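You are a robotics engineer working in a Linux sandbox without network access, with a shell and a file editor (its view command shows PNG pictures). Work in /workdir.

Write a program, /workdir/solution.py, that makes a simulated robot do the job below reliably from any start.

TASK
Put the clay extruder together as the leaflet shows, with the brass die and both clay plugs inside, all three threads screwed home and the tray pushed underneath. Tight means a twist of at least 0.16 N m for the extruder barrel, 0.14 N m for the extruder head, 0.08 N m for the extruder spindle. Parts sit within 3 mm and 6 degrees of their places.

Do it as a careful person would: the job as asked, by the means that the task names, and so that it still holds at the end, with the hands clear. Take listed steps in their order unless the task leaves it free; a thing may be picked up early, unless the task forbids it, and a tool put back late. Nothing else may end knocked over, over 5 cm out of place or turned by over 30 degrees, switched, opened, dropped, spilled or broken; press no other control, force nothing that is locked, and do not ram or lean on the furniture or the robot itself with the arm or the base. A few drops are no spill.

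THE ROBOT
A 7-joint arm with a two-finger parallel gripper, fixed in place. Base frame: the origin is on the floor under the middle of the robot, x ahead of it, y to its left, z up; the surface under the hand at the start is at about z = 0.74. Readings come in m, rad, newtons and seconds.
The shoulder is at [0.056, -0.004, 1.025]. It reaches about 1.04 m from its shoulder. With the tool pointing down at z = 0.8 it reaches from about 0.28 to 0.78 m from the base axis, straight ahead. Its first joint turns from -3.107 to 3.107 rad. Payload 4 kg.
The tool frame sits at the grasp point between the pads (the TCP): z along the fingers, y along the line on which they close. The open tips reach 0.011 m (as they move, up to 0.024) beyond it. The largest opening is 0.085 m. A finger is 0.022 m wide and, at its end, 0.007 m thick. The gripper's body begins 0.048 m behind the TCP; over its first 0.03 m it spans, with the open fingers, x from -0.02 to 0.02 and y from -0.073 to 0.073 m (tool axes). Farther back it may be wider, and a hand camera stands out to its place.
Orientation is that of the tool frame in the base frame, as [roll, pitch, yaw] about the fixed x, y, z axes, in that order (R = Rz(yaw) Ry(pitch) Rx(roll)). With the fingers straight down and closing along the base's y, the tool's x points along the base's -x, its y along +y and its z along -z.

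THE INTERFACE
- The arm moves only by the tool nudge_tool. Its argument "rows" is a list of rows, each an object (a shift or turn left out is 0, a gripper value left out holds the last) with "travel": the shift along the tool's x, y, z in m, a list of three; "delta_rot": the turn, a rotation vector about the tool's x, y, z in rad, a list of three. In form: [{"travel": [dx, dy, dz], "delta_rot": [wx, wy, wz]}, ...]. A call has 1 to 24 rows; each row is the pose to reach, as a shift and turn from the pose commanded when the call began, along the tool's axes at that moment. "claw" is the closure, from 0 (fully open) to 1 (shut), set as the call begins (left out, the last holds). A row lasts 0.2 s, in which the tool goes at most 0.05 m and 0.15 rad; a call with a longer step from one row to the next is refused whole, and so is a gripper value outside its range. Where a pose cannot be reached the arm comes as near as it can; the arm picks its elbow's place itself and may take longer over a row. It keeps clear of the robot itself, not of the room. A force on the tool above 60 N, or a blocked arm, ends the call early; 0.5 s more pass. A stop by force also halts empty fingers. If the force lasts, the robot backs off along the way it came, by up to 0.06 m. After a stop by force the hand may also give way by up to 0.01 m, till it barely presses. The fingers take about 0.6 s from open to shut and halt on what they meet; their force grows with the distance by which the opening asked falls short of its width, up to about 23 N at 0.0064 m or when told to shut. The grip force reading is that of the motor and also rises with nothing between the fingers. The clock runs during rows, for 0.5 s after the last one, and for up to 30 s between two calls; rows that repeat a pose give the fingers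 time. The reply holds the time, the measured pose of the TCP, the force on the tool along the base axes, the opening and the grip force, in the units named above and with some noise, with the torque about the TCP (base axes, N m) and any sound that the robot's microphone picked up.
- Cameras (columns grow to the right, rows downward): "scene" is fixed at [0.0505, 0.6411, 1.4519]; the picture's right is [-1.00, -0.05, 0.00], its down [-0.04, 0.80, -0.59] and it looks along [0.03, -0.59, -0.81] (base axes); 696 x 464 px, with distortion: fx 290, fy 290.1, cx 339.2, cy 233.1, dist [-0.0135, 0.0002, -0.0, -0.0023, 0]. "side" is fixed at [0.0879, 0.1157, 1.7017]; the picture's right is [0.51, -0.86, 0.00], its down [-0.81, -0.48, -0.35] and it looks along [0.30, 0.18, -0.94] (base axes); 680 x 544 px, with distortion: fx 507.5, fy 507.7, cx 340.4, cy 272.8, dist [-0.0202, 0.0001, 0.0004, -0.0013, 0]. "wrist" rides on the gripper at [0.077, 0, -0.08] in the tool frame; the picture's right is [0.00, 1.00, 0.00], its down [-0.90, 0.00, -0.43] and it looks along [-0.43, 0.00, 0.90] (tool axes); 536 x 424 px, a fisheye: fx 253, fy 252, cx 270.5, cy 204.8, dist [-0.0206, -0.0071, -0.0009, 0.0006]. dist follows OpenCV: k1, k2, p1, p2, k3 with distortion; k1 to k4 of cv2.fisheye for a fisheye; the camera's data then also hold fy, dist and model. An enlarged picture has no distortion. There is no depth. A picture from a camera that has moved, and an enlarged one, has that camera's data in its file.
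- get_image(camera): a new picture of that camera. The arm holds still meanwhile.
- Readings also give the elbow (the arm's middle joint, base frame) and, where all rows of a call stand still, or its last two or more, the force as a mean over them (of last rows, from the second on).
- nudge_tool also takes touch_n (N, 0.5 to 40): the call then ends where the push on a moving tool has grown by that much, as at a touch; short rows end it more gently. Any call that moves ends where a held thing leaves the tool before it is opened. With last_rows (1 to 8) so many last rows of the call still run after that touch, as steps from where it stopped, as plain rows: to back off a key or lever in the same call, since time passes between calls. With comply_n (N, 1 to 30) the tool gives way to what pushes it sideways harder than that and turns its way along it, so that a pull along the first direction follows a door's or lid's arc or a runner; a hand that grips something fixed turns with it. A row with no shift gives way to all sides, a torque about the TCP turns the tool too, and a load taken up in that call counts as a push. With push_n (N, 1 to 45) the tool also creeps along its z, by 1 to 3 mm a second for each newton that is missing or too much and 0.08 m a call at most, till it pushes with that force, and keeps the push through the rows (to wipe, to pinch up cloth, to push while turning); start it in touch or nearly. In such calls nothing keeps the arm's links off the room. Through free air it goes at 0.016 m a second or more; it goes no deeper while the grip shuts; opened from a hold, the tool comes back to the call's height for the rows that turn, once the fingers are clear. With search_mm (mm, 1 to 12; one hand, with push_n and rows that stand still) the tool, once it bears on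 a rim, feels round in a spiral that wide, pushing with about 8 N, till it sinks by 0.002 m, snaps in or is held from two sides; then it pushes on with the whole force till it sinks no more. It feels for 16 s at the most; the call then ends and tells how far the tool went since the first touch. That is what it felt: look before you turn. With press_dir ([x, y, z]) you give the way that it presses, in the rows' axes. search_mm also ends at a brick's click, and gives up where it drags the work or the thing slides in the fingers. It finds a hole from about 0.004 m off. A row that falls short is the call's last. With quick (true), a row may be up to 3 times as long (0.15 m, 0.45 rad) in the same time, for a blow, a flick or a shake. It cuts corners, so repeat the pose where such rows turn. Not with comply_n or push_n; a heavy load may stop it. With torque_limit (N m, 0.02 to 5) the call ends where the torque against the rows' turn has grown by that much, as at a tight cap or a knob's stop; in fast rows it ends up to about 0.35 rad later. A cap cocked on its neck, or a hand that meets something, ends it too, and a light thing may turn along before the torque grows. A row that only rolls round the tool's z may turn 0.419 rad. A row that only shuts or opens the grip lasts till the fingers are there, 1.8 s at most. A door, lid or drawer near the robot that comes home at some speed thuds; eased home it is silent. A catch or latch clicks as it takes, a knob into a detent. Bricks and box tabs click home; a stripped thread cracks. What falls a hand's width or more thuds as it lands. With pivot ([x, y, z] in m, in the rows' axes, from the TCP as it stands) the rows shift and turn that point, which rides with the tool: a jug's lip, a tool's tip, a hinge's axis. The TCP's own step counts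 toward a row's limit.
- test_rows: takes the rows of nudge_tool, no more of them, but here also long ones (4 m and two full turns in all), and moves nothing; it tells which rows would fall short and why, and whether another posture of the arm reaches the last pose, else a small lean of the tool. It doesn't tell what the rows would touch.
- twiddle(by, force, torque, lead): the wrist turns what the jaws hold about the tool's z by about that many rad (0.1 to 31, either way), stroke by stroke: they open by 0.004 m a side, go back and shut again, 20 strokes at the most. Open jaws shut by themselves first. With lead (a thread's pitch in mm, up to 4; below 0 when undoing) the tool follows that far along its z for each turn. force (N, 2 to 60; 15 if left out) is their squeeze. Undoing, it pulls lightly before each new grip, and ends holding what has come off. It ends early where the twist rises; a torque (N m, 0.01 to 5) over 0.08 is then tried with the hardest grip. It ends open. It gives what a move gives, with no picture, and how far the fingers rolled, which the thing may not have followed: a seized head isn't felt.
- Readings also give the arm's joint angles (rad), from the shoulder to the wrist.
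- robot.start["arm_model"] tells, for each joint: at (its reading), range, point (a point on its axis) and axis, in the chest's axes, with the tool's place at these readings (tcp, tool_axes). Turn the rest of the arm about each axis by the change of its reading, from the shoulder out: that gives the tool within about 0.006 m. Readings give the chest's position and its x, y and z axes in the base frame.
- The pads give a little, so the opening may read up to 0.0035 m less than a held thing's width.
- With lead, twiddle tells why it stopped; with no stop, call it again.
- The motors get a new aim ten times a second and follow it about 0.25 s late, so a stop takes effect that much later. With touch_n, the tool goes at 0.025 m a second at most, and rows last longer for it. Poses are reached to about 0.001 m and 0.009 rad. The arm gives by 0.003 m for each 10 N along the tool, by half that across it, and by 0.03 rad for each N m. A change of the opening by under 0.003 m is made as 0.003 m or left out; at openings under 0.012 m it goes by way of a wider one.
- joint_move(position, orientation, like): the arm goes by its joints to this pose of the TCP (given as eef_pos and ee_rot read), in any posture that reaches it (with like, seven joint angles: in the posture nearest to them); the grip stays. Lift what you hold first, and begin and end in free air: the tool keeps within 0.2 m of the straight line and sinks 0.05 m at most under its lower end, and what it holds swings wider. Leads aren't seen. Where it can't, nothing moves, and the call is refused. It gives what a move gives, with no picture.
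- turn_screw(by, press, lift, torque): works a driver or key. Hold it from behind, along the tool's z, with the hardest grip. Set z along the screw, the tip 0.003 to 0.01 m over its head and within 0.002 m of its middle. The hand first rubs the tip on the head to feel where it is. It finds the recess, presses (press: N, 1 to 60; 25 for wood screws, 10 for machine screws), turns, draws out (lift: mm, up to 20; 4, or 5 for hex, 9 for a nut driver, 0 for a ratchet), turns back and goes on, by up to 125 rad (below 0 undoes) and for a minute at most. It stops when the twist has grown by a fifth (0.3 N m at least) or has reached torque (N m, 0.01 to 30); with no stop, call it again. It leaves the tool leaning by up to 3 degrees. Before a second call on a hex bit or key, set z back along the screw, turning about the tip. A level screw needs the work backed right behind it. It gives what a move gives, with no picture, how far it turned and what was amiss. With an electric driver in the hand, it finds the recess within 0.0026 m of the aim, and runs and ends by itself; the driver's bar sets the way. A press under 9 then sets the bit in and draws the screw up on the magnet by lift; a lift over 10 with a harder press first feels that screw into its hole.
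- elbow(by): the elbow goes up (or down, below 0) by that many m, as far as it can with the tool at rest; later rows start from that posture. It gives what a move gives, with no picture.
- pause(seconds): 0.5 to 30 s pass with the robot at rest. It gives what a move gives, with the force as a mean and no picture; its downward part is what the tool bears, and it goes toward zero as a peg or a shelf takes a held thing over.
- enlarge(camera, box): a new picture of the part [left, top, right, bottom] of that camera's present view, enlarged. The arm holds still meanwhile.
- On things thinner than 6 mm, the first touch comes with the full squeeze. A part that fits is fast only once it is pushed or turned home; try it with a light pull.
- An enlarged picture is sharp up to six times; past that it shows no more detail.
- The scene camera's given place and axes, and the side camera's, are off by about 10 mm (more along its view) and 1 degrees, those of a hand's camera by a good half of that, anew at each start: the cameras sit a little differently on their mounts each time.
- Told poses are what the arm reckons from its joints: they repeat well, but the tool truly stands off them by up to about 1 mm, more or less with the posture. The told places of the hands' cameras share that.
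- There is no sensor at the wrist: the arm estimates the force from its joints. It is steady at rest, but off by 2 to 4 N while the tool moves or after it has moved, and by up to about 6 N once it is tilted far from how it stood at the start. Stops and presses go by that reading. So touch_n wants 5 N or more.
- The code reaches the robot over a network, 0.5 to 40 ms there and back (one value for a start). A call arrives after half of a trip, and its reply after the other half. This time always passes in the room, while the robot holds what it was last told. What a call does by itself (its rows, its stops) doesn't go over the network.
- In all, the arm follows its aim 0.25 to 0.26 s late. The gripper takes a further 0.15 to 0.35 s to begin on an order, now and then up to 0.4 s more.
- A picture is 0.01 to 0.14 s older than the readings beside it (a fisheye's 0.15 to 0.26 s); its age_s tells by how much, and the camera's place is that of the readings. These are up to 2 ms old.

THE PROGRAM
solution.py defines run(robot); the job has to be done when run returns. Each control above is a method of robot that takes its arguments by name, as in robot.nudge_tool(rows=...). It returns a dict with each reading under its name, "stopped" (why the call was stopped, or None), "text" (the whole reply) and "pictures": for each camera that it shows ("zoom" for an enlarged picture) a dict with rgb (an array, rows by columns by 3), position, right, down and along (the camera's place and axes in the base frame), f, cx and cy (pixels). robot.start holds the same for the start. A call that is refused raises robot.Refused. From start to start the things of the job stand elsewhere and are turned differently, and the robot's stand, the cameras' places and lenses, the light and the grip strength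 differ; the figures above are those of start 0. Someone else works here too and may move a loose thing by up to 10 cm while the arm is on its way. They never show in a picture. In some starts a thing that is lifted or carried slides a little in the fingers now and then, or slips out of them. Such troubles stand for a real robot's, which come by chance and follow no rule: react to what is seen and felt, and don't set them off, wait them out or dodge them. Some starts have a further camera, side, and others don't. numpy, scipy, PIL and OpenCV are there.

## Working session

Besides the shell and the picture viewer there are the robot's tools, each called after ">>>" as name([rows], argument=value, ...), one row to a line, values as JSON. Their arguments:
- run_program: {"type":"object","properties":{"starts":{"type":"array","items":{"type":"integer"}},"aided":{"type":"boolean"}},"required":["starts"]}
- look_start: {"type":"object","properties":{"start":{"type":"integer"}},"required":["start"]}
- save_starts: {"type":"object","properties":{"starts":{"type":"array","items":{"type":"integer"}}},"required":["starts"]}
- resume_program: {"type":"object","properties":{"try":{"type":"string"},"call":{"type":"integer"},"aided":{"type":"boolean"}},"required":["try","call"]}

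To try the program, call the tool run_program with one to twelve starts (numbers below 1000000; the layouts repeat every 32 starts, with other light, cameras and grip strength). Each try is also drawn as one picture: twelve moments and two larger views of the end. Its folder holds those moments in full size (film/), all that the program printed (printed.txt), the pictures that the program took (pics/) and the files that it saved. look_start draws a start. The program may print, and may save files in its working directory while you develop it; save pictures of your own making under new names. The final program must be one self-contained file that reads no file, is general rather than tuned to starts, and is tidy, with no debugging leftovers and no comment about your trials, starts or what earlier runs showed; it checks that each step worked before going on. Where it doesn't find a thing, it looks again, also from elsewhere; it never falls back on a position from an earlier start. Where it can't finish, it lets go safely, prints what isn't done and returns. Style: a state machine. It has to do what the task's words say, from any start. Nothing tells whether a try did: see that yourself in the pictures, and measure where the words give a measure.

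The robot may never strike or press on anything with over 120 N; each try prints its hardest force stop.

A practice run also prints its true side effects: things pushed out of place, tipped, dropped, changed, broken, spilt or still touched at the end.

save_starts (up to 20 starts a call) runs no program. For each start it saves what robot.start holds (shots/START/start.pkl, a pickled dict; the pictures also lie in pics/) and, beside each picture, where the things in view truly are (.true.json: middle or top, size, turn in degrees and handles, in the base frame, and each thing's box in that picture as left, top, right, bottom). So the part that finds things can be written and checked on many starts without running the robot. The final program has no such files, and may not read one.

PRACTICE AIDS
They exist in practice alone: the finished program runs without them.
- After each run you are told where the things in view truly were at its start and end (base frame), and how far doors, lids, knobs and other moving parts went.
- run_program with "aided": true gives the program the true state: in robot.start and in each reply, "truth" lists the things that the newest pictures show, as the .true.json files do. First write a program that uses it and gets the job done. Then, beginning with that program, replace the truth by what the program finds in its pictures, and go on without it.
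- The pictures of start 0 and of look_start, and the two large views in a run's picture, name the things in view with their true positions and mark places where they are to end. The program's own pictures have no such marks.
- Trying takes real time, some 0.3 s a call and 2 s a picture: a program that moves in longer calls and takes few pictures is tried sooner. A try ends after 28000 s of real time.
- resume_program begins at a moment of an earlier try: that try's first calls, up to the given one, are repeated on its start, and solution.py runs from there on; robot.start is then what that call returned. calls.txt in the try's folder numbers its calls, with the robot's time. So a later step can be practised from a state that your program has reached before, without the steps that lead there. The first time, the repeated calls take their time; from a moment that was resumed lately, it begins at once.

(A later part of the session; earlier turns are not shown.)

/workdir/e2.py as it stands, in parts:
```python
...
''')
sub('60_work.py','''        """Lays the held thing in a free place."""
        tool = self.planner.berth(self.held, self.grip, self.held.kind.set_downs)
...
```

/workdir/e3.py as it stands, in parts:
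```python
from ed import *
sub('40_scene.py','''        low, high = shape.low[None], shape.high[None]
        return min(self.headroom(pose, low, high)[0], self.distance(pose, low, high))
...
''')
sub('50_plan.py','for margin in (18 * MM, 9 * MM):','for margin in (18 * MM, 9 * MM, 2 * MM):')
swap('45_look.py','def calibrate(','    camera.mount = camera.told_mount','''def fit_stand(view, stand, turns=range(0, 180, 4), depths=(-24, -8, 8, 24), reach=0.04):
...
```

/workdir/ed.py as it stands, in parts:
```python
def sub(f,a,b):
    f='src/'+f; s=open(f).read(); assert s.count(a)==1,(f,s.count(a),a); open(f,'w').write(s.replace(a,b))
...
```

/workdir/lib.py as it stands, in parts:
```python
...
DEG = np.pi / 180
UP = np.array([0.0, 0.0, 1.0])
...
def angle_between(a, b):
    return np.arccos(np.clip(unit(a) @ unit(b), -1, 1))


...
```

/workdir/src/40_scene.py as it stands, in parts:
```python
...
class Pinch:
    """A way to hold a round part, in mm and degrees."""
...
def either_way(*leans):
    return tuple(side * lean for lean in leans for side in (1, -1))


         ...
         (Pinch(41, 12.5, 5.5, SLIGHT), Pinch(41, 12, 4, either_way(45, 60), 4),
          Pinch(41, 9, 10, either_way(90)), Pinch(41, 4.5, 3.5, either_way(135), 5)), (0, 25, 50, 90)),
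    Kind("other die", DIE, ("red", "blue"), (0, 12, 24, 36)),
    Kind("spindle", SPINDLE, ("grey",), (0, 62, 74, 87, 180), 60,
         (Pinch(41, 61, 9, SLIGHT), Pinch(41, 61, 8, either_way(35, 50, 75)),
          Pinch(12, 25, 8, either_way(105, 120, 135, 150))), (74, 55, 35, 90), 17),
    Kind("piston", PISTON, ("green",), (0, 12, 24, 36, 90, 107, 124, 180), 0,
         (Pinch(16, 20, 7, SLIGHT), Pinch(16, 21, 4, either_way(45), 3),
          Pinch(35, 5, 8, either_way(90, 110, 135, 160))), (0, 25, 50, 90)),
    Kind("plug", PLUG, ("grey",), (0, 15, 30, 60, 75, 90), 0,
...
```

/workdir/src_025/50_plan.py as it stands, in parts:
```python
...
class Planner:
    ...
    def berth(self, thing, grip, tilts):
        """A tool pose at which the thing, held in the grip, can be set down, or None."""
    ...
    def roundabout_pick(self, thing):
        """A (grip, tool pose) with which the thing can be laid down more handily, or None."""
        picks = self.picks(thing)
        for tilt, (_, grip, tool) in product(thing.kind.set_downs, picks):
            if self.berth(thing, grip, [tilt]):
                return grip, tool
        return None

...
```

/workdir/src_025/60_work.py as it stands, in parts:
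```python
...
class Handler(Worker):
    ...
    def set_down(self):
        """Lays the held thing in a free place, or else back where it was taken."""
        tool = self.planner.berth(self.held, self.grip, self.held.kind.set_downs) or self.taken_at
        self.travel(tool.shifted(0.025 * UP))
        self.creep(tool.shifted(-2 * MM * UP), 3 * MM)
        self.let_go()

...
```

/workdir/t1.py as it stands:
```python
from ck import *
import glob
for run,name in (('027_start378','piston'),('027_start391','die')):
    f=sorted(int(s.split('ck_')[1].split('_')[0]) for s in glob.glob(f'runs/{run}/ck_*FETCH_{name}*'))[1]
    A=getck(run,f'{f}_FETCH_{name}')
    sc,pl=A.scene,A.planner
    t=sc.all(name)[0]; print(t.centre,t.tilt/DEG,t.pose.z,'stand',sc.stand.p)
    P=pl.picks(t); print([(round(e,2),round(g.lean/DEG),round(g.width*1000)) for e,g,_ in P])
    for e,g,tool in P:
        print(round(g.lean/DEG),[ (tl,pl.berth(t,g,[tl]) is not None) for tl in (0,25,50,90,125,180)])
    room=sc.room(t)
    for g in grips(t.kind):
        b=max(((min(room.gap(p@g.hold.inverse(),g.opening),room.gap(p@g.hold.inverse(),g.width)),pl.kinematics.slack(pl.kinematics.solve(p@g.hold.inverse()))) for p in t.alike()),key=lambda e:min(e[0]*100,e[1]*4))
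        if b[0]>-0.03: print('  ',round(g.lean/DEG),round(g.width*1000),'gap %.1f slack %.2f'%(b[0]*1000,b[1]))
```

View /workdir/v/a.png

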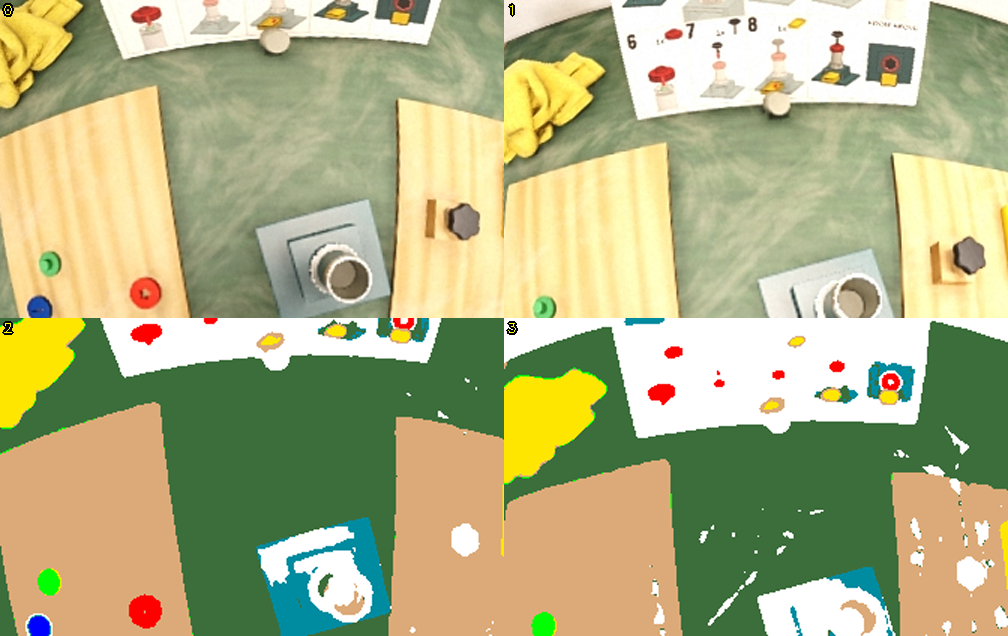

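```bash
cd /workdir && ./ev.sh 027_start387 'INJECT spindle' 400 | grep -B3 -m1 '^take spindle' | cut -c1-170;  ./ev.sh 027_start387 'INJECT spindle' 400 | grep "spindle', (0.[4-9].), [12]" | cut -c1-170; python3 - <<'E'
from ed import *
sub('40_scene.py',"""Pinch(41, 9, 10, either_way(90)), Pinch(41, 4.5, 3.5, either_way(135), 5)), (0, 25, 50, 90)),""",
"""Pinch(41, 9, 10, either_way(90, 110)), Pinch(41, 4.5, 3.5, either_way(135), 5),
          Pinch(41, 4.5, 4, either_way(150, 170), 3)), (0, 25, 50, 90)),""")
sub('40_scene.py',"""Pinch(35, 5, 8, either_way(90, 110, 135, 160))), (0, 25, 50, 90)),""",
"""Pinch(35, 5, 8, either_way(90, 110, 135, 160)), Pinch(35, 4, 4, either_way(100, 122, 147, 172))),
         (0, 25, 50, 90)),""")
sub('40_scene.py',"""Pinch(12, 25, 8, either_way(105, 120, 135, 150))),""","""Pinch(12, 25, 8, either_way(105, 120, 135, 150, 170))),""")
sub('40_scene.py',"(0, 62, 74, 87, 180), 60,","(0, 62, 74, 87, 100, 180), 60,")
sub('50_plan.py','''        """A (grip, tool pose) with which the thing can be laid down more handily, or None."""
        picks = self.picks(thing)
        for tilt, (_, grip, tool) in product(thing.kind.set_downs, picks):''','''        """A (grip, tool pose) to lay the thing down more handily, or at least in the open; or None."""
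        picks = self.picks(thing)
        for tilt, (_, grip, tool) in product((*thing.kind.set_downs, thing.tilt / DEG), picks):''')
sub('60_work.py','''        tool = self.planner.berth(self.held, self.grip, self.held.kind.set_downs) or self.taken_at
''','''        tilts = *self.held.kind.set_downs, angle_between((self.taken_at @ self.grip.hold).z, UP) / DEG
        tool = self.planner.berth(self.held, self.grip, tilts) or self.taken_at
''')
E
./build.sh slip; sed -i 's/for tl in (0,25,50,90,125,180)/for tl in (0,25,50,90,round(t.tilt\/DEG))/; s/    room=sc.room(t)/    print(pl.roundabout_pick(t) is not None); continue/' t1.py; time python3 t1.py
```

```text
identify grey [0.966 0.054] [('barrel', (0.04), -73), ('spindle', (0.08), -47), ('plug', (0.08), -34)] T 76 [0.956 0.058 0.758]
identify grey [0.534 0.397] [('barrel', (0.16), -35), ('spindle', (0.44), 20), ('plug', (0.27), -16)] T 85 [0.517 0.372 0.759]
== FETCH spindle #639
take spindle lean 75 0.44 [-0.449 -0.633 0.105 ] tilt 84.5 84.7
identify grey [0.527 0.398] [('barrel', (0.14), -40), ('spindle', (0.42), 15), ('plug', (0.27), -17)] T 85 [0.518 0.372 0.759]
identify grey [0.537 0.396 ] [('barrel', (0.15), -34), ('spindle', (0.43), 15), ('plug', (0.27), -15)] T 85 [0.517 0.372 0.759]
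identify grey [0.534 0.397] [('barrel', (0.16), -35), ('spindle', (0.44), 20), ('plug', (0.27), -16)] T 85 [0.517 0.372 0.759]
runs/027_start378/ck_458_FETCH_piston.pkl
[0.4598 0.5298 0.7542] 124.8118553936551 [ 0.717  -0.3999 -0.5709] stand [0.4645 0.4256 0.74  ]
[(np.float64(1.18), 122, 35), (np.float64(1.17), 122, 35), (np.float64(0.99), 147, 35), (np.float64(0.99), 147, 35), (np.float64(0.9), 172, 35)]
122 [(0, False), (25, False), (50, False), (90, True), (125, True)]
122 [(0, False), (25, False), (50, False), (90, True), (125, True)]
147 [(0, False), (25, False), (50, False), (90, True), (125, True)]
147 [(0, False), (25, False), (50, False), (90, False), (125, True)]
172 [(0, False), (25, False), (50, False), (90, False), (125, True)]
True
runs/027_start391/ck_99_FETCH_die.pkl
[0.3879 0.4639 0.7453] 179.42302244322786 [-0.0072  0.007  -0.9999] stand [0.4391 0.3758 0.74  ]
[(np.float64(1.35), 170, 41), (np.float64(1.32), 170, 41)]
170 [(0, False), (25, False), (50, False), (90, False), (179, True)]
170 [(0, False), (25, False), (50, False), (90, False), (179, True)]
True
real	0m13.014s
user	0m17.662s
sys	0m0.136s
```

```bash
cd /workdir && cat build.sh && ls && wc -l src/*.py && ls runs | tail -30
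```

```text
#!/bin/bash
# build.sh [experiment [checkpoint.pkl]]: without argument the final program
cd /workdir
if [ -z "$1" ]; then cat src/*.py | grep -v '^ *log(' > solution.py
else cat src/*.py | sed 's/^def run(robot):/def real_run(robot):/' > solution.py; cat dev/proxy.py dev/aid.py dev/$1.py >> solution.py
  if [ -n "$2" ]; then python3 -c "import sys,base64,zlib;print('CK=',base64.b64encode(zlib.compress(open('$2','rb').read())))" >> solution.py; else echo 'CK=None' >> solution.py; fi
fi
cat src/*.py > lib.py; echo 'log = lambda *a: None' >> lib.py
python3 -m py_compile solution.py
__pycache__
build.sh
ck.py
cm.py
cols.py
data.py
dev
e1.py
e2.py
e3.py
ed.py
ev.sh
fm.py
idm.py
lay.py
lay2.py
lg.sh
lib.py
m1.py
m2.py
m3.py
m4.py
m5.py
m6.py
measure.py
mont.py
pics
rp.py
runs
sh.py
shots
slips.py
solution.py
src
src_015
src_025
start0
t1.py
t10.py
t11.py
t12.py
t13.py
t14.py
t15.py
t16.py
t17.py
t18.py
t19.py
t2.py
t20.py
t21.py
t3.py
t4.py
t5.py
t6.py
t7.py
t8.py
t8b.py
t8c.py
t9.py
tr.py
v
   118 src/10_head.py
   141 src/20_arm.py
   170 src/25_shapes.py
   121 src/30_cam.py
    86 src/35_fit.py
   203 src/40_scene.py
    77 src/45_look.py
   171 src/47_chart.py
   233 src/50_plan.py
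   210 src/55_survey.py
   162 src/60_work.py
   399 src/70_job.py
  2091 total
025_start370
025_start371
025_start372
025_start373
025_start374
025_start376
026_start377
026_start378
026_start379
026_start380
026_start381
026_start382
026_start383
026_start384
026_start385
026_start386
026_start387
026_start388
027_start377
027_start378
027_start381
027_start383
027_start387
027_start388
027_start389
027_start390
027_start391
027_start392
027_start393
027_start394
```

```bash
cd /workdir && cat src/10_head.py src/20_arm.py src/70_job.py
```

```text
"""Assembles the clay extruder: die, barrel, two plugs, piston, head, spindle, tray.

The wrist camera charts the table by colour and finds each thing's pose by fitting its shape to
the edges in a close-up. A state machine (Assembly) fetches the parts in turn, puts each in its
place, screws it home if it has a thread, and measures the result before it goes on.
"""
from contextlib import contextmanager
from dataclasses import dataclass, field, replace
from enum import Enum
from itertools import product

import cv2
import numpy as np
from scipy import ndimage
from scipy.optimize import least_squares, linprog
from scipy.spatial.transform import Rotation

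MM = 1e-3
DEG = np.pi / 180
UP = np.array([0.0, 0.0, 1.0])
TABLE_Z = 0.74


class Setback(Exception):
    """A step did not work; the state machine decides what to do about it."""


# ---------------------------------------------------------------- geometry

def unit(v):
    v = np.asarray(v, float)
    return v / (np.linalg.norm(v, axis=-1, keepdims=True) + 1e-12)


def heading(angle):
    return np.array([np.cos(angle), np.sin(angle), 0.0])


def bearing(v):
    return np.arctan2(v[1], v[0])


def wrap(angle):
    return (angle + np.pi) % (2 * np.pi) - np.pi


def angle_between(a, b):
    return np.arccos(np.clip(unit(a) @ unit(b), -1, 1))


def turn(rotvec):
    return cv2.Rodrigues(np.asarray(rotvec, float))[0]


def rotvec(matrix):
    return Rotation.from_matrix(matrix).as_rotvec()


def swing(a, b):
    """The shortest rotation that takes direction a to direction b."""
    return turn(unit(np.cross(a, b)) * angle_between(a, b))


@dataclass(frozen=True, eq=False)
class Pose:
    p: np.ndarray
    R: np.ndarray = field(default_factory=lambda: np.eye(3))

    @staticmethod
    def of(p, z, x):
        """The pose at p with the given z axis and its x axis nearest to x."""
        z = unit(z)
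        x = unit(x - z * (x @ z))
        return Pose(np.asarray(p, float), np.column_stack([x, np.cross(z, x), z]))

    x = property(lambda self: self.R[:, 0])
    y = property(lambda self: self.R[:, 1])
    z = property(lambda self: self.R[:, 2])

    def __matmul__(self, other):
        return Pose(self.p + self.R @ other.p, self.R @ other.R)

    def inverse(self):
        return Pose(-self.R.T @ self.p, self.R.T)

    def outer(self, points):
        return np.asarray(points) @ self.R.T + self.p

    def inner(self, points):
        return (np.asarray(points) - self.p) @ self.R

    def shifted(self, shift):
        return Pose(self.p + shift, self.R)

    def at_height(self, z):
        return Pose(np.array([self.p[0], self.p[1], z]), self.R)

    def toward(self, other, share):
        return Pose(self.p + share * (other.p - self.p),
                    self.R @ turn(share * rotvec(self.R.T @ other.R)))


def spun(angle):
    return Pose(np.zeros(3), turn(UP * angle))


def levelled(pose):
    """The pose, set level on the table."""
    return Pose(pose.p).at_height(TABLE_Z) @ spun(bearing(pose.x))


def pitched(angle):
    """A turn about the tool's y; a positive one lifts the camera's side."""
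    return Pose(np.zeros(3), turn([0, angle, 0]))


def backed(tool, distance):
    return tool.shifted(-distance * tool.z)


# ---------------------------------------------------------------- the arm

class Kinematics:
    """Reach and joint limits of the arm with its elbow up."""

    def __init__(self, start):
        model = start["arm_model"]
        chest = Pose(np.array(start["chest position"]), np.array(start["chest axes"]).T)
        axes = np.array(model["tool_axes"]) @ chest.R.T
        self.low, self.high = np.array(model["range"]).T
        self.points = chest.outer(model["point"])
        self.axes = unit(np.array(model["axis"]) @ chest.R.T)
        self.tool = Pose.of(chest.outer(model["tcp"]), axes[2], axes[0])
        self.tool, self.points, self.axes = self.chain(-np.array(model["at"]))
        self.base = self.points[0] * [1, 1, 0]
        self.signs = np.sign(self.axes.sum(1))

    def chain(self, joints):
        """The tool's pose, and a point and the axis of each joint."""
        link, points, axes = Pose(np.zeros(3)), [], []
        for point, axis, angle in zip(self.points, self.axes, joints):
            points.append(link.outer(point))
            axes.append(link.R @ axis)
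            R = turn(axis * angle)
            link = link @ Pose(point - R @ point, R)
        return link @ self.tool, np.array(points), np.array(axes)

    def solve(self, pose):
        """Joint angles for the pose, or None where it is out of reach."""
        shoulder, elbow, wrist = self.points[[1, 3, 5], 2]
        upper, fore = elbow - shoulder, wrist - elbow
        centre = pose.p - (self.tool.p[2] - wrist) * pose.z - self.base - shoulder * UP
        swivel, out = bearing(centre), np.hypot(*centre[:2])
        cosine = (out ** 2 + centre[2] ** 2 - upper ** 2 - fore ** 2) / (2 * upper * fore)
        if abs(cosine) > 1:
            return None
        bend = np.arccos(cosine)
        lift = np.arctan2(out, centre[2]) - np.arctan2(fore * np.sin(bend), upper + fore * cosine)
        rest = (turn(UP * swivel) @ turn([0, lift + bend, 0])).T @ pose.R @ self.tool.R.T
        return self.signs * [swivel, lift, 0, bend, bearing(rest[:, 2]),
                             np.arccos(np.clip(rest[2, 2], -1, 1)), np.arctan2(rest[2, 1], -rest[2, 0])]

    @staticmethod
    def most_swivel(joints):
        """The robot's mast is in the first joint's way, and its head sooner for a high elbow."""
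        return 1.45 + 0.3 * joints[1]

    def slack(self, joints):
        """How far the joints are from their ends, from the mast and from a straight elbow or wrist."""
        if joints is None:
            return -1.0
        return min((joints - self.low).min(), (self.high - joints).min(),
                   self.most_swivel(joints) - joints[0], joints[3] - 0.1, joints[5] - 0.15)


class Arm:
    """Moves the tool and keeps the latest readings."""
    OPENING = 0.0853

    def __init__(self, robot):
        self.robot = robot
        self.kinematics = Kinematics(robot.start)
        self.read(robot.start)
        self.aim = self.pose

    def read(self, reply):
        self.pose = Pose(np.array(reply["eef_pos"]),
                         Rotation.from_euler("xyz", reply["ee_rot"]).as_matrix())
        self.joints = np.array(reply["joint angles"])
        self.width = reply["width"]
        self.stopped = reply["stopped"]

    def call(self, control, **arguments):
        self.read(getattr(self.robot, control)(**arguments))
        self.aim = self.pose

    def follow(self, poses, **options):
        """Runs through the poses, one a row. Returns why it was stopped, or None."""
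        for first in range(0, len(poses), 24):
            batch = poses[first:first + 24]
            steps = [self.aim.inverse() @ pose for pose in batch]
            rows = [{"travel": s.p.tolist(), "delta_rot": rotvec(s.R).tolist()} for s in steps]
            self.call("nudge_tool", rows=rows, **options)
            miss = self.pose.inverse() @ batch[-1]
            log('miss', np.linalg.norm(miss.p) * 1000, np.linalg.norm(rotvec(miss.R))) if not self.stopped and max(np.linalg.norm(miss.p) * 10, np.linalg.norm(rotvec(miss.R))) > 0.04 else 0
            if np.linalg.norm(miss.p) > 15 * MM or np.linalg.norm(rotvec(miss.R)) > 0.15:
                self.stopped = self.stopped or "it fell short of a pose"
            if self.stopped:
                break
            self.aim = batch[-1]
        return self.stopped

    @staticmethod
    def line(start, goal, step=0.035, twist=0.12):
        rows = int(max(np.linalg.norm(goal.p - start.p) / step,
                       np.linalg.norm(rotvec(start.R.T @ goal.R)) / twist)) + 1
        return [start.toward(goal, (k + 1) / rows) for k in range(rows)]

    def move(self, goal, step=0.035, **options):
        return self.follow(self.line(self.aim, goal, step) + [goal], **options)

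    def settle(self, goal):
        """Moves to the goal and works the joints' dead band out of the pose."""
        self.move(goal, step=0.015)
        for _ in range(3):
            miss = goal.p - self.pose.p
            if self.stopped or np.linalg.norm(miss * [1, 1, 0.5]) < 0.5 * MM:
                break
            self.follow([self.aim.shifted(0.8 * miss)] * 2)

    def sweep(self, waypoints, step=0.04, twist=0.13):
        """Runs through the waypoints at an even speed."""
        waypoints = [self.aim, *waypoints]
        cost = [max(np.linalg.norm(b.p - a.p) / step, np.linalg.norm(rotvec(a.R.T @ b.R)) / twist)
                for a, b in zip(waypoints, waypoints[1:])]
        marks = np.r_[0, np.cumsum(np.array(cost) + 1e-6)]
        poses = []
        for mark in np.linspace(0, marks[-1], int(marks[-1]) + 2)[1:-1]:
            k = np.searchsorted(marks, mark) - 1
            poses.append(waypoints[k].toward(waypoints[k + 1], (mark - marks[k]) / cost[k]))
        return self.follow(poses + [waypoints[-1]] * 2)

    def elbow_up(self):
        if abs(self.joints[2]) > 0.4:
            self.call("elbow", by=0.3)

    def is_mirrored(self):
        """Whether the shoulder or the wrist bends the other way than Kinematics reckons with."""
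        swivel = wrap(self.joints[0] - bearing(self.pose.p - self.kinematics.base))
        return abs(swivel) > 1.7 or self.joints[5] < 0

    def move_joints(self, goal):
        """Goes to the goal by the joints, into the posture that Kinematics reckons with."""
        self.call("joint_move", position=goal.p.tolist(), like=self.kinematics.solve(goal).tolist(),
                  orientation=Rotation.from_matrix(goal.R).as_euler("xyz").tolist())

    def set_opening(self, width):
        claw = float(np.clip(1 - width / self.OPENING, 0, 1))
        self.follow([self.aim] * 2, claw=claw)


# ---------------------------------------------------------------- the job

@dataclass(frozen=True)
class Step:
    """A part and the heights (mm over the table) of its foot as it goes in."""
    name: str
    entry: float            # where it meets the stack
    engaged: float          # below which it may be let go
    rest: float             # where it stops by itself
    seat: float             # where it belongs
    torque: float = 0       # N m that screw it home, with a margin
    purchase: float = 0     # how far over its foot the fingertips stay for that
    pitch: float = 1.5

    kind = property(lambda self: KINDS[self.name])
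    drops_in = property(lambda self: self.entry - self.rest > 20)


STEPS = [Step("die", 64, 61.5, 59.8, 59.8),
         Step("barrel", 74, 65, 58.5, 54, 0.26, 62),
         Step("plug", 142, 138, 74, 74),
         Step("plug", 142, 138, 97, 97),
         Step("piston", 142, 138, 120, 120),
         Step("head", 142, 138.5, 136.5, 132, 0.23, 0),
         Step("spindle", 158, 156.3, 154.5, 144, 0.14, 48, 2.5),
         Step("tray", 16, 10, 10, 10)]
TRAY_OUT = -103             # mm along the tunnel, of the tray's middle: before the mouth,
TRAY_HOME = -23             # and against the back wall


class State(Enum):
    SURVEY = "survey"
    FETCH = "fetch"
    REARRANGE = "rearrange"
    DRAW_STAND = "draw_stand"
    INSERT = "insert"
    REGRIP = "regrip"
    SCREW = "screw"
    CHECK = "check"
    SLIDE_TRAY = "slide_tray"
    REGRIP_TRAY = "regrip_tray"
    SEAT_TRAY = "seat_tray"
    CHECK_TRAY = "check_tray"
    RECOVER = "recover"
    FINISH = "finish"
    DONE = "done"


class Assembly:
    """The state machine. Each state is a method that returns the next state."""
    MOST_SETBACKS = 10      # in one step
    MOST_STATES = 60        # in one step
    GRACE = 1.3             # mm by which a part that is in may seem to stand too high
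    STROKES = 6.9           # rad that a part is turned before the hand is centred anew
    STROKE_START = 1.2      # the last joint's angle that leaves room for full strokes

    def __init__(self, robot):
        self.robot = robot
        self.hand = Handler(robot)
        self.arm, self.scene, self.planner = self.hand.arm, self.hand.scene, self.hand.planner
        self.steps = list(STEPS)
        self.surveys = self.setbacks = self.doubts = self.states = 0
        self.offered = False        # whether the step's part may be on the stand already
        self.foot = 0.0             # its height there, in mm
        self.tight = False          # whether it has been screwed till the twist rose
        self.seen = None            # the stand's pose as it appears from the hand's present place
        self.tray = None

    step = property(lambda self: self.steps[0])

    def run(self):
        state = State.SURVEY
        while state is not State.DONE:
            log('==', state.name, self.steps[0].name if self.steps else '')
            try:
                following = getattr(self, state.value)()
            except (Setback, self.robot.Refused, ValueError) as trouble:
                print(f"{state.value}: {trouble}")
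                log('SETBACK', trouble)
                self.setbacks += 1
                following = State.DONE if state is State.FINISH else State.RECOVER
            self.states += 1
            spent = self.setbacks > self.MOST_SETBACKS or self.states > self.MOST_STATES
            state = State.FINISH if spent and following is not State.DONE else following
        print("Not done: " + ", ".join(step.name for step in self.steps) if self.steps
              else "The extruder is assembled.")

    def next_step(self):
        step = self.steps.pop(0)
        if self.steps:
            self.scene.stack.append((step.kind, step.seat))
        self.setbacks = self.doubts = self.states = 0
        self.offered = self.tight = False
        return State.FETCH if self.steps else State.FINISH

    def doubt(self, check):
        """The part was not seen in its place: looks once more from another side, then on the table."""
        self.doubts += 1
        self.offered = self.doubts % 2 == 1
        return check if self.offered else State.SURVEY

    def goals(self, short=0):
        """The poses at which the step's part may be let go, or those so many mm short of them."""
        if self.step.kind.shape is TRAY:
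            return [self.scene.on_stand(self.step.rest, TRAY_HOME - short)]
        return all_round(self.scene.on_stand(self.step.entry - 3 + short))

    def survey(self):
        wanted = [step.name for step in self.steps]
        for _ in range(2):
            self.hand.survey(wanted, self.surveys)
            self.surveys += 1
            if all(len(self.scene.all(name)) >= wanted.count(name) for name in wanted):
                break
        return State.FETCH

    def fetch(self):
        things = self.scene.all(self.step.name)
        if not things:
            self.offered = self.doubts > 0
            raise Setback(f"the {self.step.name} is not to be seen")
        if self.steps[1:] and self.planner.stand_shift() is not None:
            return State.DRAW_STAND
        for thing in things:
            pick = self.planner.direct_pick(thing, self.goals())
            if pick:
                self.hand.take(thing, *pick)
                self.offered = True
                return State.SLIDE_TRAY if thing.shape is TRAY else State.INSERT
        return State.REARRANGE

    def rearrange(self):
        for thing in self.scene.all(self.step.name):
            pick = self.planner.roundabout_pick(thing)
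            if pick:
                self.hand.take(thing, *pick)
                self.hand.set_down()
                return State.SURVEY
        self.offered = self.doubts > 0
        raise Setback(f"the hand cannot get at the {self.step.name}")

    def draw_stand(self):
        self.hand.slide_stand(self.planner.stand_shift())
        return State.FETCH

    def hover(self, lift, top):
        """Brings the held part near its goal, sighting the top of the stack on the way."""
        hand, step = self.hand, self.step
        point, size = top.pose.outer(0.8 * top.shape.height * UP), 0.19 if top.shape is STAND else 0.09
        for _ in range(3):
            grip = hand.grip
            ease, tool = self.planner.best_tool(self.scene.room(hand.held), self.goals(3), grip,
                                                self.STROKE_START if step.torque else 0.0)
            if not ease:
                raise Setback(f"the {step.name} cannot be brought to its place as it is held")
            tool = tool.shifted(lift)
            aside = hand.sighting_pose(tool, top)
            hand.travel(aside)
            self.seen = hand.sight(hand.camera.close_up(point, size), top)
            if self.seen is None:
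                raise Setback("the stand is not where it was")
            if aside is not tool:
                hand.travel(tool)
            hand.measure_hold()
            if angle_between(hand.grip.hold.z, grip.hold.z) < 4 * DEG:
                return
        raise Setback(f"the {step.name} keeps turning in the fingers")

    def insert(self):
        hand, arm, step = self.hand, self.arm, self.step
        self.hover(0.03 * UP, self.scene.top())
        self.seen = self.seen.at_height(TABLE_Z)
        room, part = self.scene.room(hand.held), hand.held_pose()
        upright = Pose(self.seen.p, swing(part.z, UP) @ part.R)

        def tool_at(foot):
            return upright.shifted(foot * MM * UP) @ hand.grip.hold.inverse()

        def foot():
            return self.seen.inner(hand.held_pose().p)[2] / MM

        lowest = step.entry - 10 if step.drops_in else step.rest - 3
        while lowest < step.engaged - 1 and min(room.gap(tool_at(lowest), width) for width in
                                                (hand.grip.width, hand.grip.opening)) < 1 * MM:
            lowest += 1
        arm.settle(tool_at(step.entry + 4))
        if hand.creep(tool_at(lowest)) and foot() > step.engaged:
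            log('first stop', foot())
            hand.creep(tool_at(lowest))
        log('insert', step.name, 'foot', foot(), 'lowest', lowest)
        if foot() > step.engaged + self.GRACE:
            arm.follow([arm.aim] * 3, push_n=8, search_mm=4, press_dir=(arm.aim.R.T @ -UP).tolist())
            log('searched', 'foot', foot(), arm.stopped)
        self.foot = foot()
        if not hand.is_holding():
            raise Setback(f"the {step.name} slipped out of the fingers")
        if self.foot > step.engaged + self.GRACE:
            arm.move(tool_at(step.entry + 30), step=0.01)
            raise Setback(f"the {step.name} did not go in")
        self.scene.forget(hand.held)
        if step.torque and angle_between(arm.pose.z, -UP) < 3 * DEG:
            return State.SCREW
        hand.let_go()
        return State.CHECK

    def screwing_pose(self, side):
        """The upright hand round the step's part, with its camera toward the side."""
        height = (self.foot + self.step.purchase) * MM + fingertip(self.hand.grip.width)
        return Pose.of(self.seen.p + height * UP, -UP, side)

    def regrip(self):
        hand, arm, step = self.hand, self.arm, self.step
        part = Thing(step.kind, self.scene.on_stand(self.foot))
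        hand.hold(None, grips(step.kind)[0])
        self.seen = self.scene.stand
        side = heading(bearing(self.seen.p - hand.base) + self.STROKE_START)
        arm.set_opening(hand.grip.opening)
        with self.scene.including(part):
            hand.travel(backed(self.screwing_pose(side), 0.045))
        self.seen = hand.sight(hand.camera.close_up(part.centre, 1.3 * part.shape.size), part)
        if self.seen is None:
            raise Setback(f"the {step.name} is not where it was")
        if hand.creep(self.screwing_pose(side), 5 * MM):
            raise Setback(f"the fingers met something on their way to the {step.name}")
        arm.settle(self.screwing_pose(side))
        if self.tight:
            arm.call("twiddle", by=-2.2, lead=-step.pitch, torque=2 * step.torque)
        if self.tight or self.foot > step.rest + 1.5:
            arm.set_opening(0)
            hand.creep(arm.aim.shifted(-7 * MM * UP))
        return State.SCREW

    def screw(self):
        hand, arm, step = self.hand, self.arm, self.step
        hand.hold(None)
        side, self.foot = arm.pose.x, min(self.foot, step.rest)
        sink = step.pitch * self.STROKES / (2 * np.pi)
        for _ in range(int((step.rest - step.seat) / sink) + 4):
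            roll = arm.joints[6]
            arm.call("twiddle", by=self.STROKES, lead=step.pitch, torque=step.torque)
            drift = (arm.pose.p - self.seen.p) * [1, 1, 0]
            if np.linalg.norm(drift) > 4 * MM:      # the hand has followed the loose stand
                self.seen, self.scene.stand = self.seen.shifted(drift), self.scene.stand.shifted(drift)
            if arm.stopped:
                break
            self.foot = max(step.seat, self.foot - sink)
            start = self.screwing_pose(side)
            arm.sweep([start @ spun((roll - arm.joints[6]) / 2), start])
            arm.elbow_up()
            arm.settle(start)
        self.tight = "twist" in (arm.stopped or "")
        hand.let_go()
        arm.elbow_up()
        if not self.tight:
            raise Setback(f"the {step.name} did not come tight")
        return State.CHECK

    def fit_on_stack(self, view, stand, feet):
        """The best fit of the step's part on the stand's axis, with its foot near one of these heights."""
        kind = self.step.kind
        guesses = [stand.shifted(foot * MM * UP) @ spun(angle * DEG)
                   for foot in feet for angle in range(0, kind.period, 5) or [0]]
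        stack = [(thing.shape, thing.pose.shifted(stand.p - self.scene.stand.p))
                 for thing in self.scene.fixed() if thing.shape is not PLUG]
        fits = [fit_shape(kind.shape, view, guesses, grid(reach), spread([0.8, 0.8, 3], [1, 1, 4]), stack)
                for reach in (0, 1.6 * MM)]
        return max(fits, key=lambda fit: fit.merit)

    def check(self):
        """Measures how high the step's part sits on the stack."""
        hand, step, scene = self.hand, self.step, self.scene
        part = Thing(step.kind, scene.on_stand(step.rest))
        self.arm.set_opening(Arm.OPENING)
        sides = np.roll((0, 60, -60), self.setbacks + self.doubts)
        if step.drops_in:
            point, size = scene.on_stand(step.entry - 15).p, 0.07
            looks = product(sides, ((0, 8), (12, 4), (24, 16), (30, 28)), (0.18,))
        else:
            point, size = part.centre - 0.015 * UP, 0.17 if step.seat < 100 else 0.13
            looks = product(sides, ((0, 38), (45, 5), (30, -10), (22, -15)), (0.24, 0.3))
        with scene.including(part):
            hand.take_viewpoint(point, looks)
        view = hand.camera.close_up(point, size)
        seen = hand.sight(view, scene.top(), part)
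        if seen is None:
            raise Setback("the stand is not where it was")
        scene.stand = levelled(seen)
        fit = self.fit_on_stack(view, seen, np.arange(step.seat, step.rest + 9, 2))
        least = 0.33
        if step.drops_in:
            least = max(0.6, self.fit_on_stack(view, seen, [step.seat - PLUG.height / MM]).support)
        self.foot = seen.inner(fit.pose.p)[2] / MM
        log('check', step.name, round(fit.support, 2), round(fit.merit), 'foot', round(self.foot, 2), 'seat', step.seat, 'tilt', round(angle_between(fit.pose.z, UP) / DEG, 1), np.round(seen.inner(fit.pose.p)[:2] * 1000, 1), 'least', round(least, 2))
        play = 11 if part.shape is PLUG else 3
        if fit.support < least or self.foot < step.seat - play:
            return self.doubt(State.CHECK)
        if step.torque:
            return self.next_step() if self.tight and self.foot < step.seat + 1.8 else State.REGRIP
        if self.foot > step.seat + play:
            raise Setback(f"the {step.name} sits too high")
        return self.next_step()

    def tray_pose(self, depth, height):
        """The tool's pose with the held tray at that place before or in the tunnel."""
        return self.seen @ Pose(np.array([0, depth, height]) * MM) @ self.hand.grip.hold.inverse()

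    def slide_tray(self):
        hand, step = self.hand, self.step
        self.hover((TRAY_OUT - TRAY_HOME + 3) * MM * self.scene.stand.y + 0.028 * UP, self.scene.fixed()[0])
        if (hand.creep(self.tray_pose(TRAY_OUT, step.entry), 5 * MM)
                or hand.creep(self.tray_pose(TRAY_HOME - 8, step.entry - 1), 4 * MM)):
            log('tray stop', self.seen.inner(hand.held_pose().p) * 1000)
            self.arm.move(self.tray_pose(TRAY_OUT, step.entry + 1), step=0.01)
            raise Setback("the tray met something on its way into the tunnel")
        self.scene.forget(hand.held)
        return State.SEAT_TRAY

    def seat_tray(self):
        """Pushes the held tray against the back wall and lets it down."""
        hand, arm, step = self.hand, self.arm, self.step
        arm.settle(self.tray_pose(TRAY_HOME - 4, step.seat + 2))
        hand.creep(self.tray_pose(TRAY_HOME + 2, step.seat + 2), 1 * MM)
        log('seated', self.seen.inner(hand.held_pose().p) * 1000, arm.stopped)
        hand.creep(arm.pose.shifted(-2 * MM * UP), 1 * MM)
        hand.let_go()
        return State.CHECK_TRAY

    def check_tray(self):
        hand, scene = self.hand, self.scene
        point = scene.on_stand(30, -60).p
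        stack = [(thing.shape, thing.pose) for thing in scene.fixed()]
        sides = np.roll((0, 60, -60), self.doubts)
        looks = product(sides, ((10, 5), (20, 15), (30, 22), (35, 10)), (0.3, 0.36))
        hand.take_viewpoint(point, looks, stack[1:])
        view = hand.camera.close_up(point, 0.19)
        stand = fit_shape(STAND, view, [scene.stand], grid(8 * MM), spread([4, 4, 0.5], [0.3, 0.3, 2]),
                          stack[1:])
        guesses = [stand.pose @ Pose(np.array([0, depth, self.step.seat]) * MM)
                   for depth in range(TRAY_HOME, -70, -4)]
        fit = fit_shape(TRAY, view, guesses, grid(4 * MM), spread([3, 3, 0.5], [0.5, 0.5, 3]), stack)
        miss = stand.pose.inner(fit.pose.p)[:2] / MM - [0, TRAY_HOME]
        log('tray', round(stand.support, 2), (stand.pose.p - scene.stand.p) * 1000, round(fit.support, 2), 'miss', miss, 'yaw', wrap(bearing(fit.pose.x) - bearing(stand.pose.x)) / DEG)
        if min(stand.support, fit.support) < 0.4:
            return self.doubt(State.CHECK_TRAY)
        scene.stand, self.tray = levelled(stand.pose), Thing(self.step.kind, fit.pose)
        return self.next_step() if np.linalg.norm(miss) < 2.2 else State.REGRIP_TRAY

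    def regrip_tray(self):
        """Takes hold of the tray where it lies in the tunnel."""
        room, checked = self.scene.room(), self.tray.centre
        ease, tool, grip = max(((*self.planner.best_tool(room, [self.tray.pose], grip), grip)
                                for grip in grips(self.step.kind)), key=lambda pick: pick[0] - pick[2].cost)
        if not ease:
            raise Setback("the hand cannot get at the tray in the tunnel")
        with self.scene.including(self.tray):
            self.hand.grasp(self.tray, grip, tool)
        self.seen = self.scene.stand.shifted(self.tray.centre - checked)
        return State.SEAT_TRAY

    def recover(self):
        hand, arm = self.hand, self.arm
        arm.call("pause", seconds=1.5)
        if hand.held and hand.is_holding():
            if self.offered and self.setbacks % 3:
                hand.confirm_stand()
                return State.SLIDE_TRAY if hand.held.shape is TRAY else State.INSERT
            hand.set_down()
            self.offered = False
        else:
            hand.hold(None)
            if arm.pose.p[2] < TABLE_Z + 0.25:
                arm.set_opening(max(arm.width + 6 * MM, 0.012))
                hand.draw_back()
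            if self.setbacks % 4 == 0:
                hand.reset_posture()
        arm.elbow_up()
        if not self.offered:
            return State.SURVEY
        hand.confirm_stand()
        return State.CHECK_TRAY if self.step.kind.shape is TRAY else State.CHECK

    def finish(self):
        """Leaves the hand empty and high above the table."""
        hand = self.hand
        if hand.held and hand.is_holding():
            try:
                hand.set_down()
            except (Setback, self.robot.Refused):
                if hand.creep(self.arm.pose.at_height(TABLE_Z + 0.02), 5 * MM):
                    hand.let_go()
        hand.hold(None)
        hand.travel(hand.perch())
        return State.DONE


def run(robot):
    Assembly(robot).run()
```

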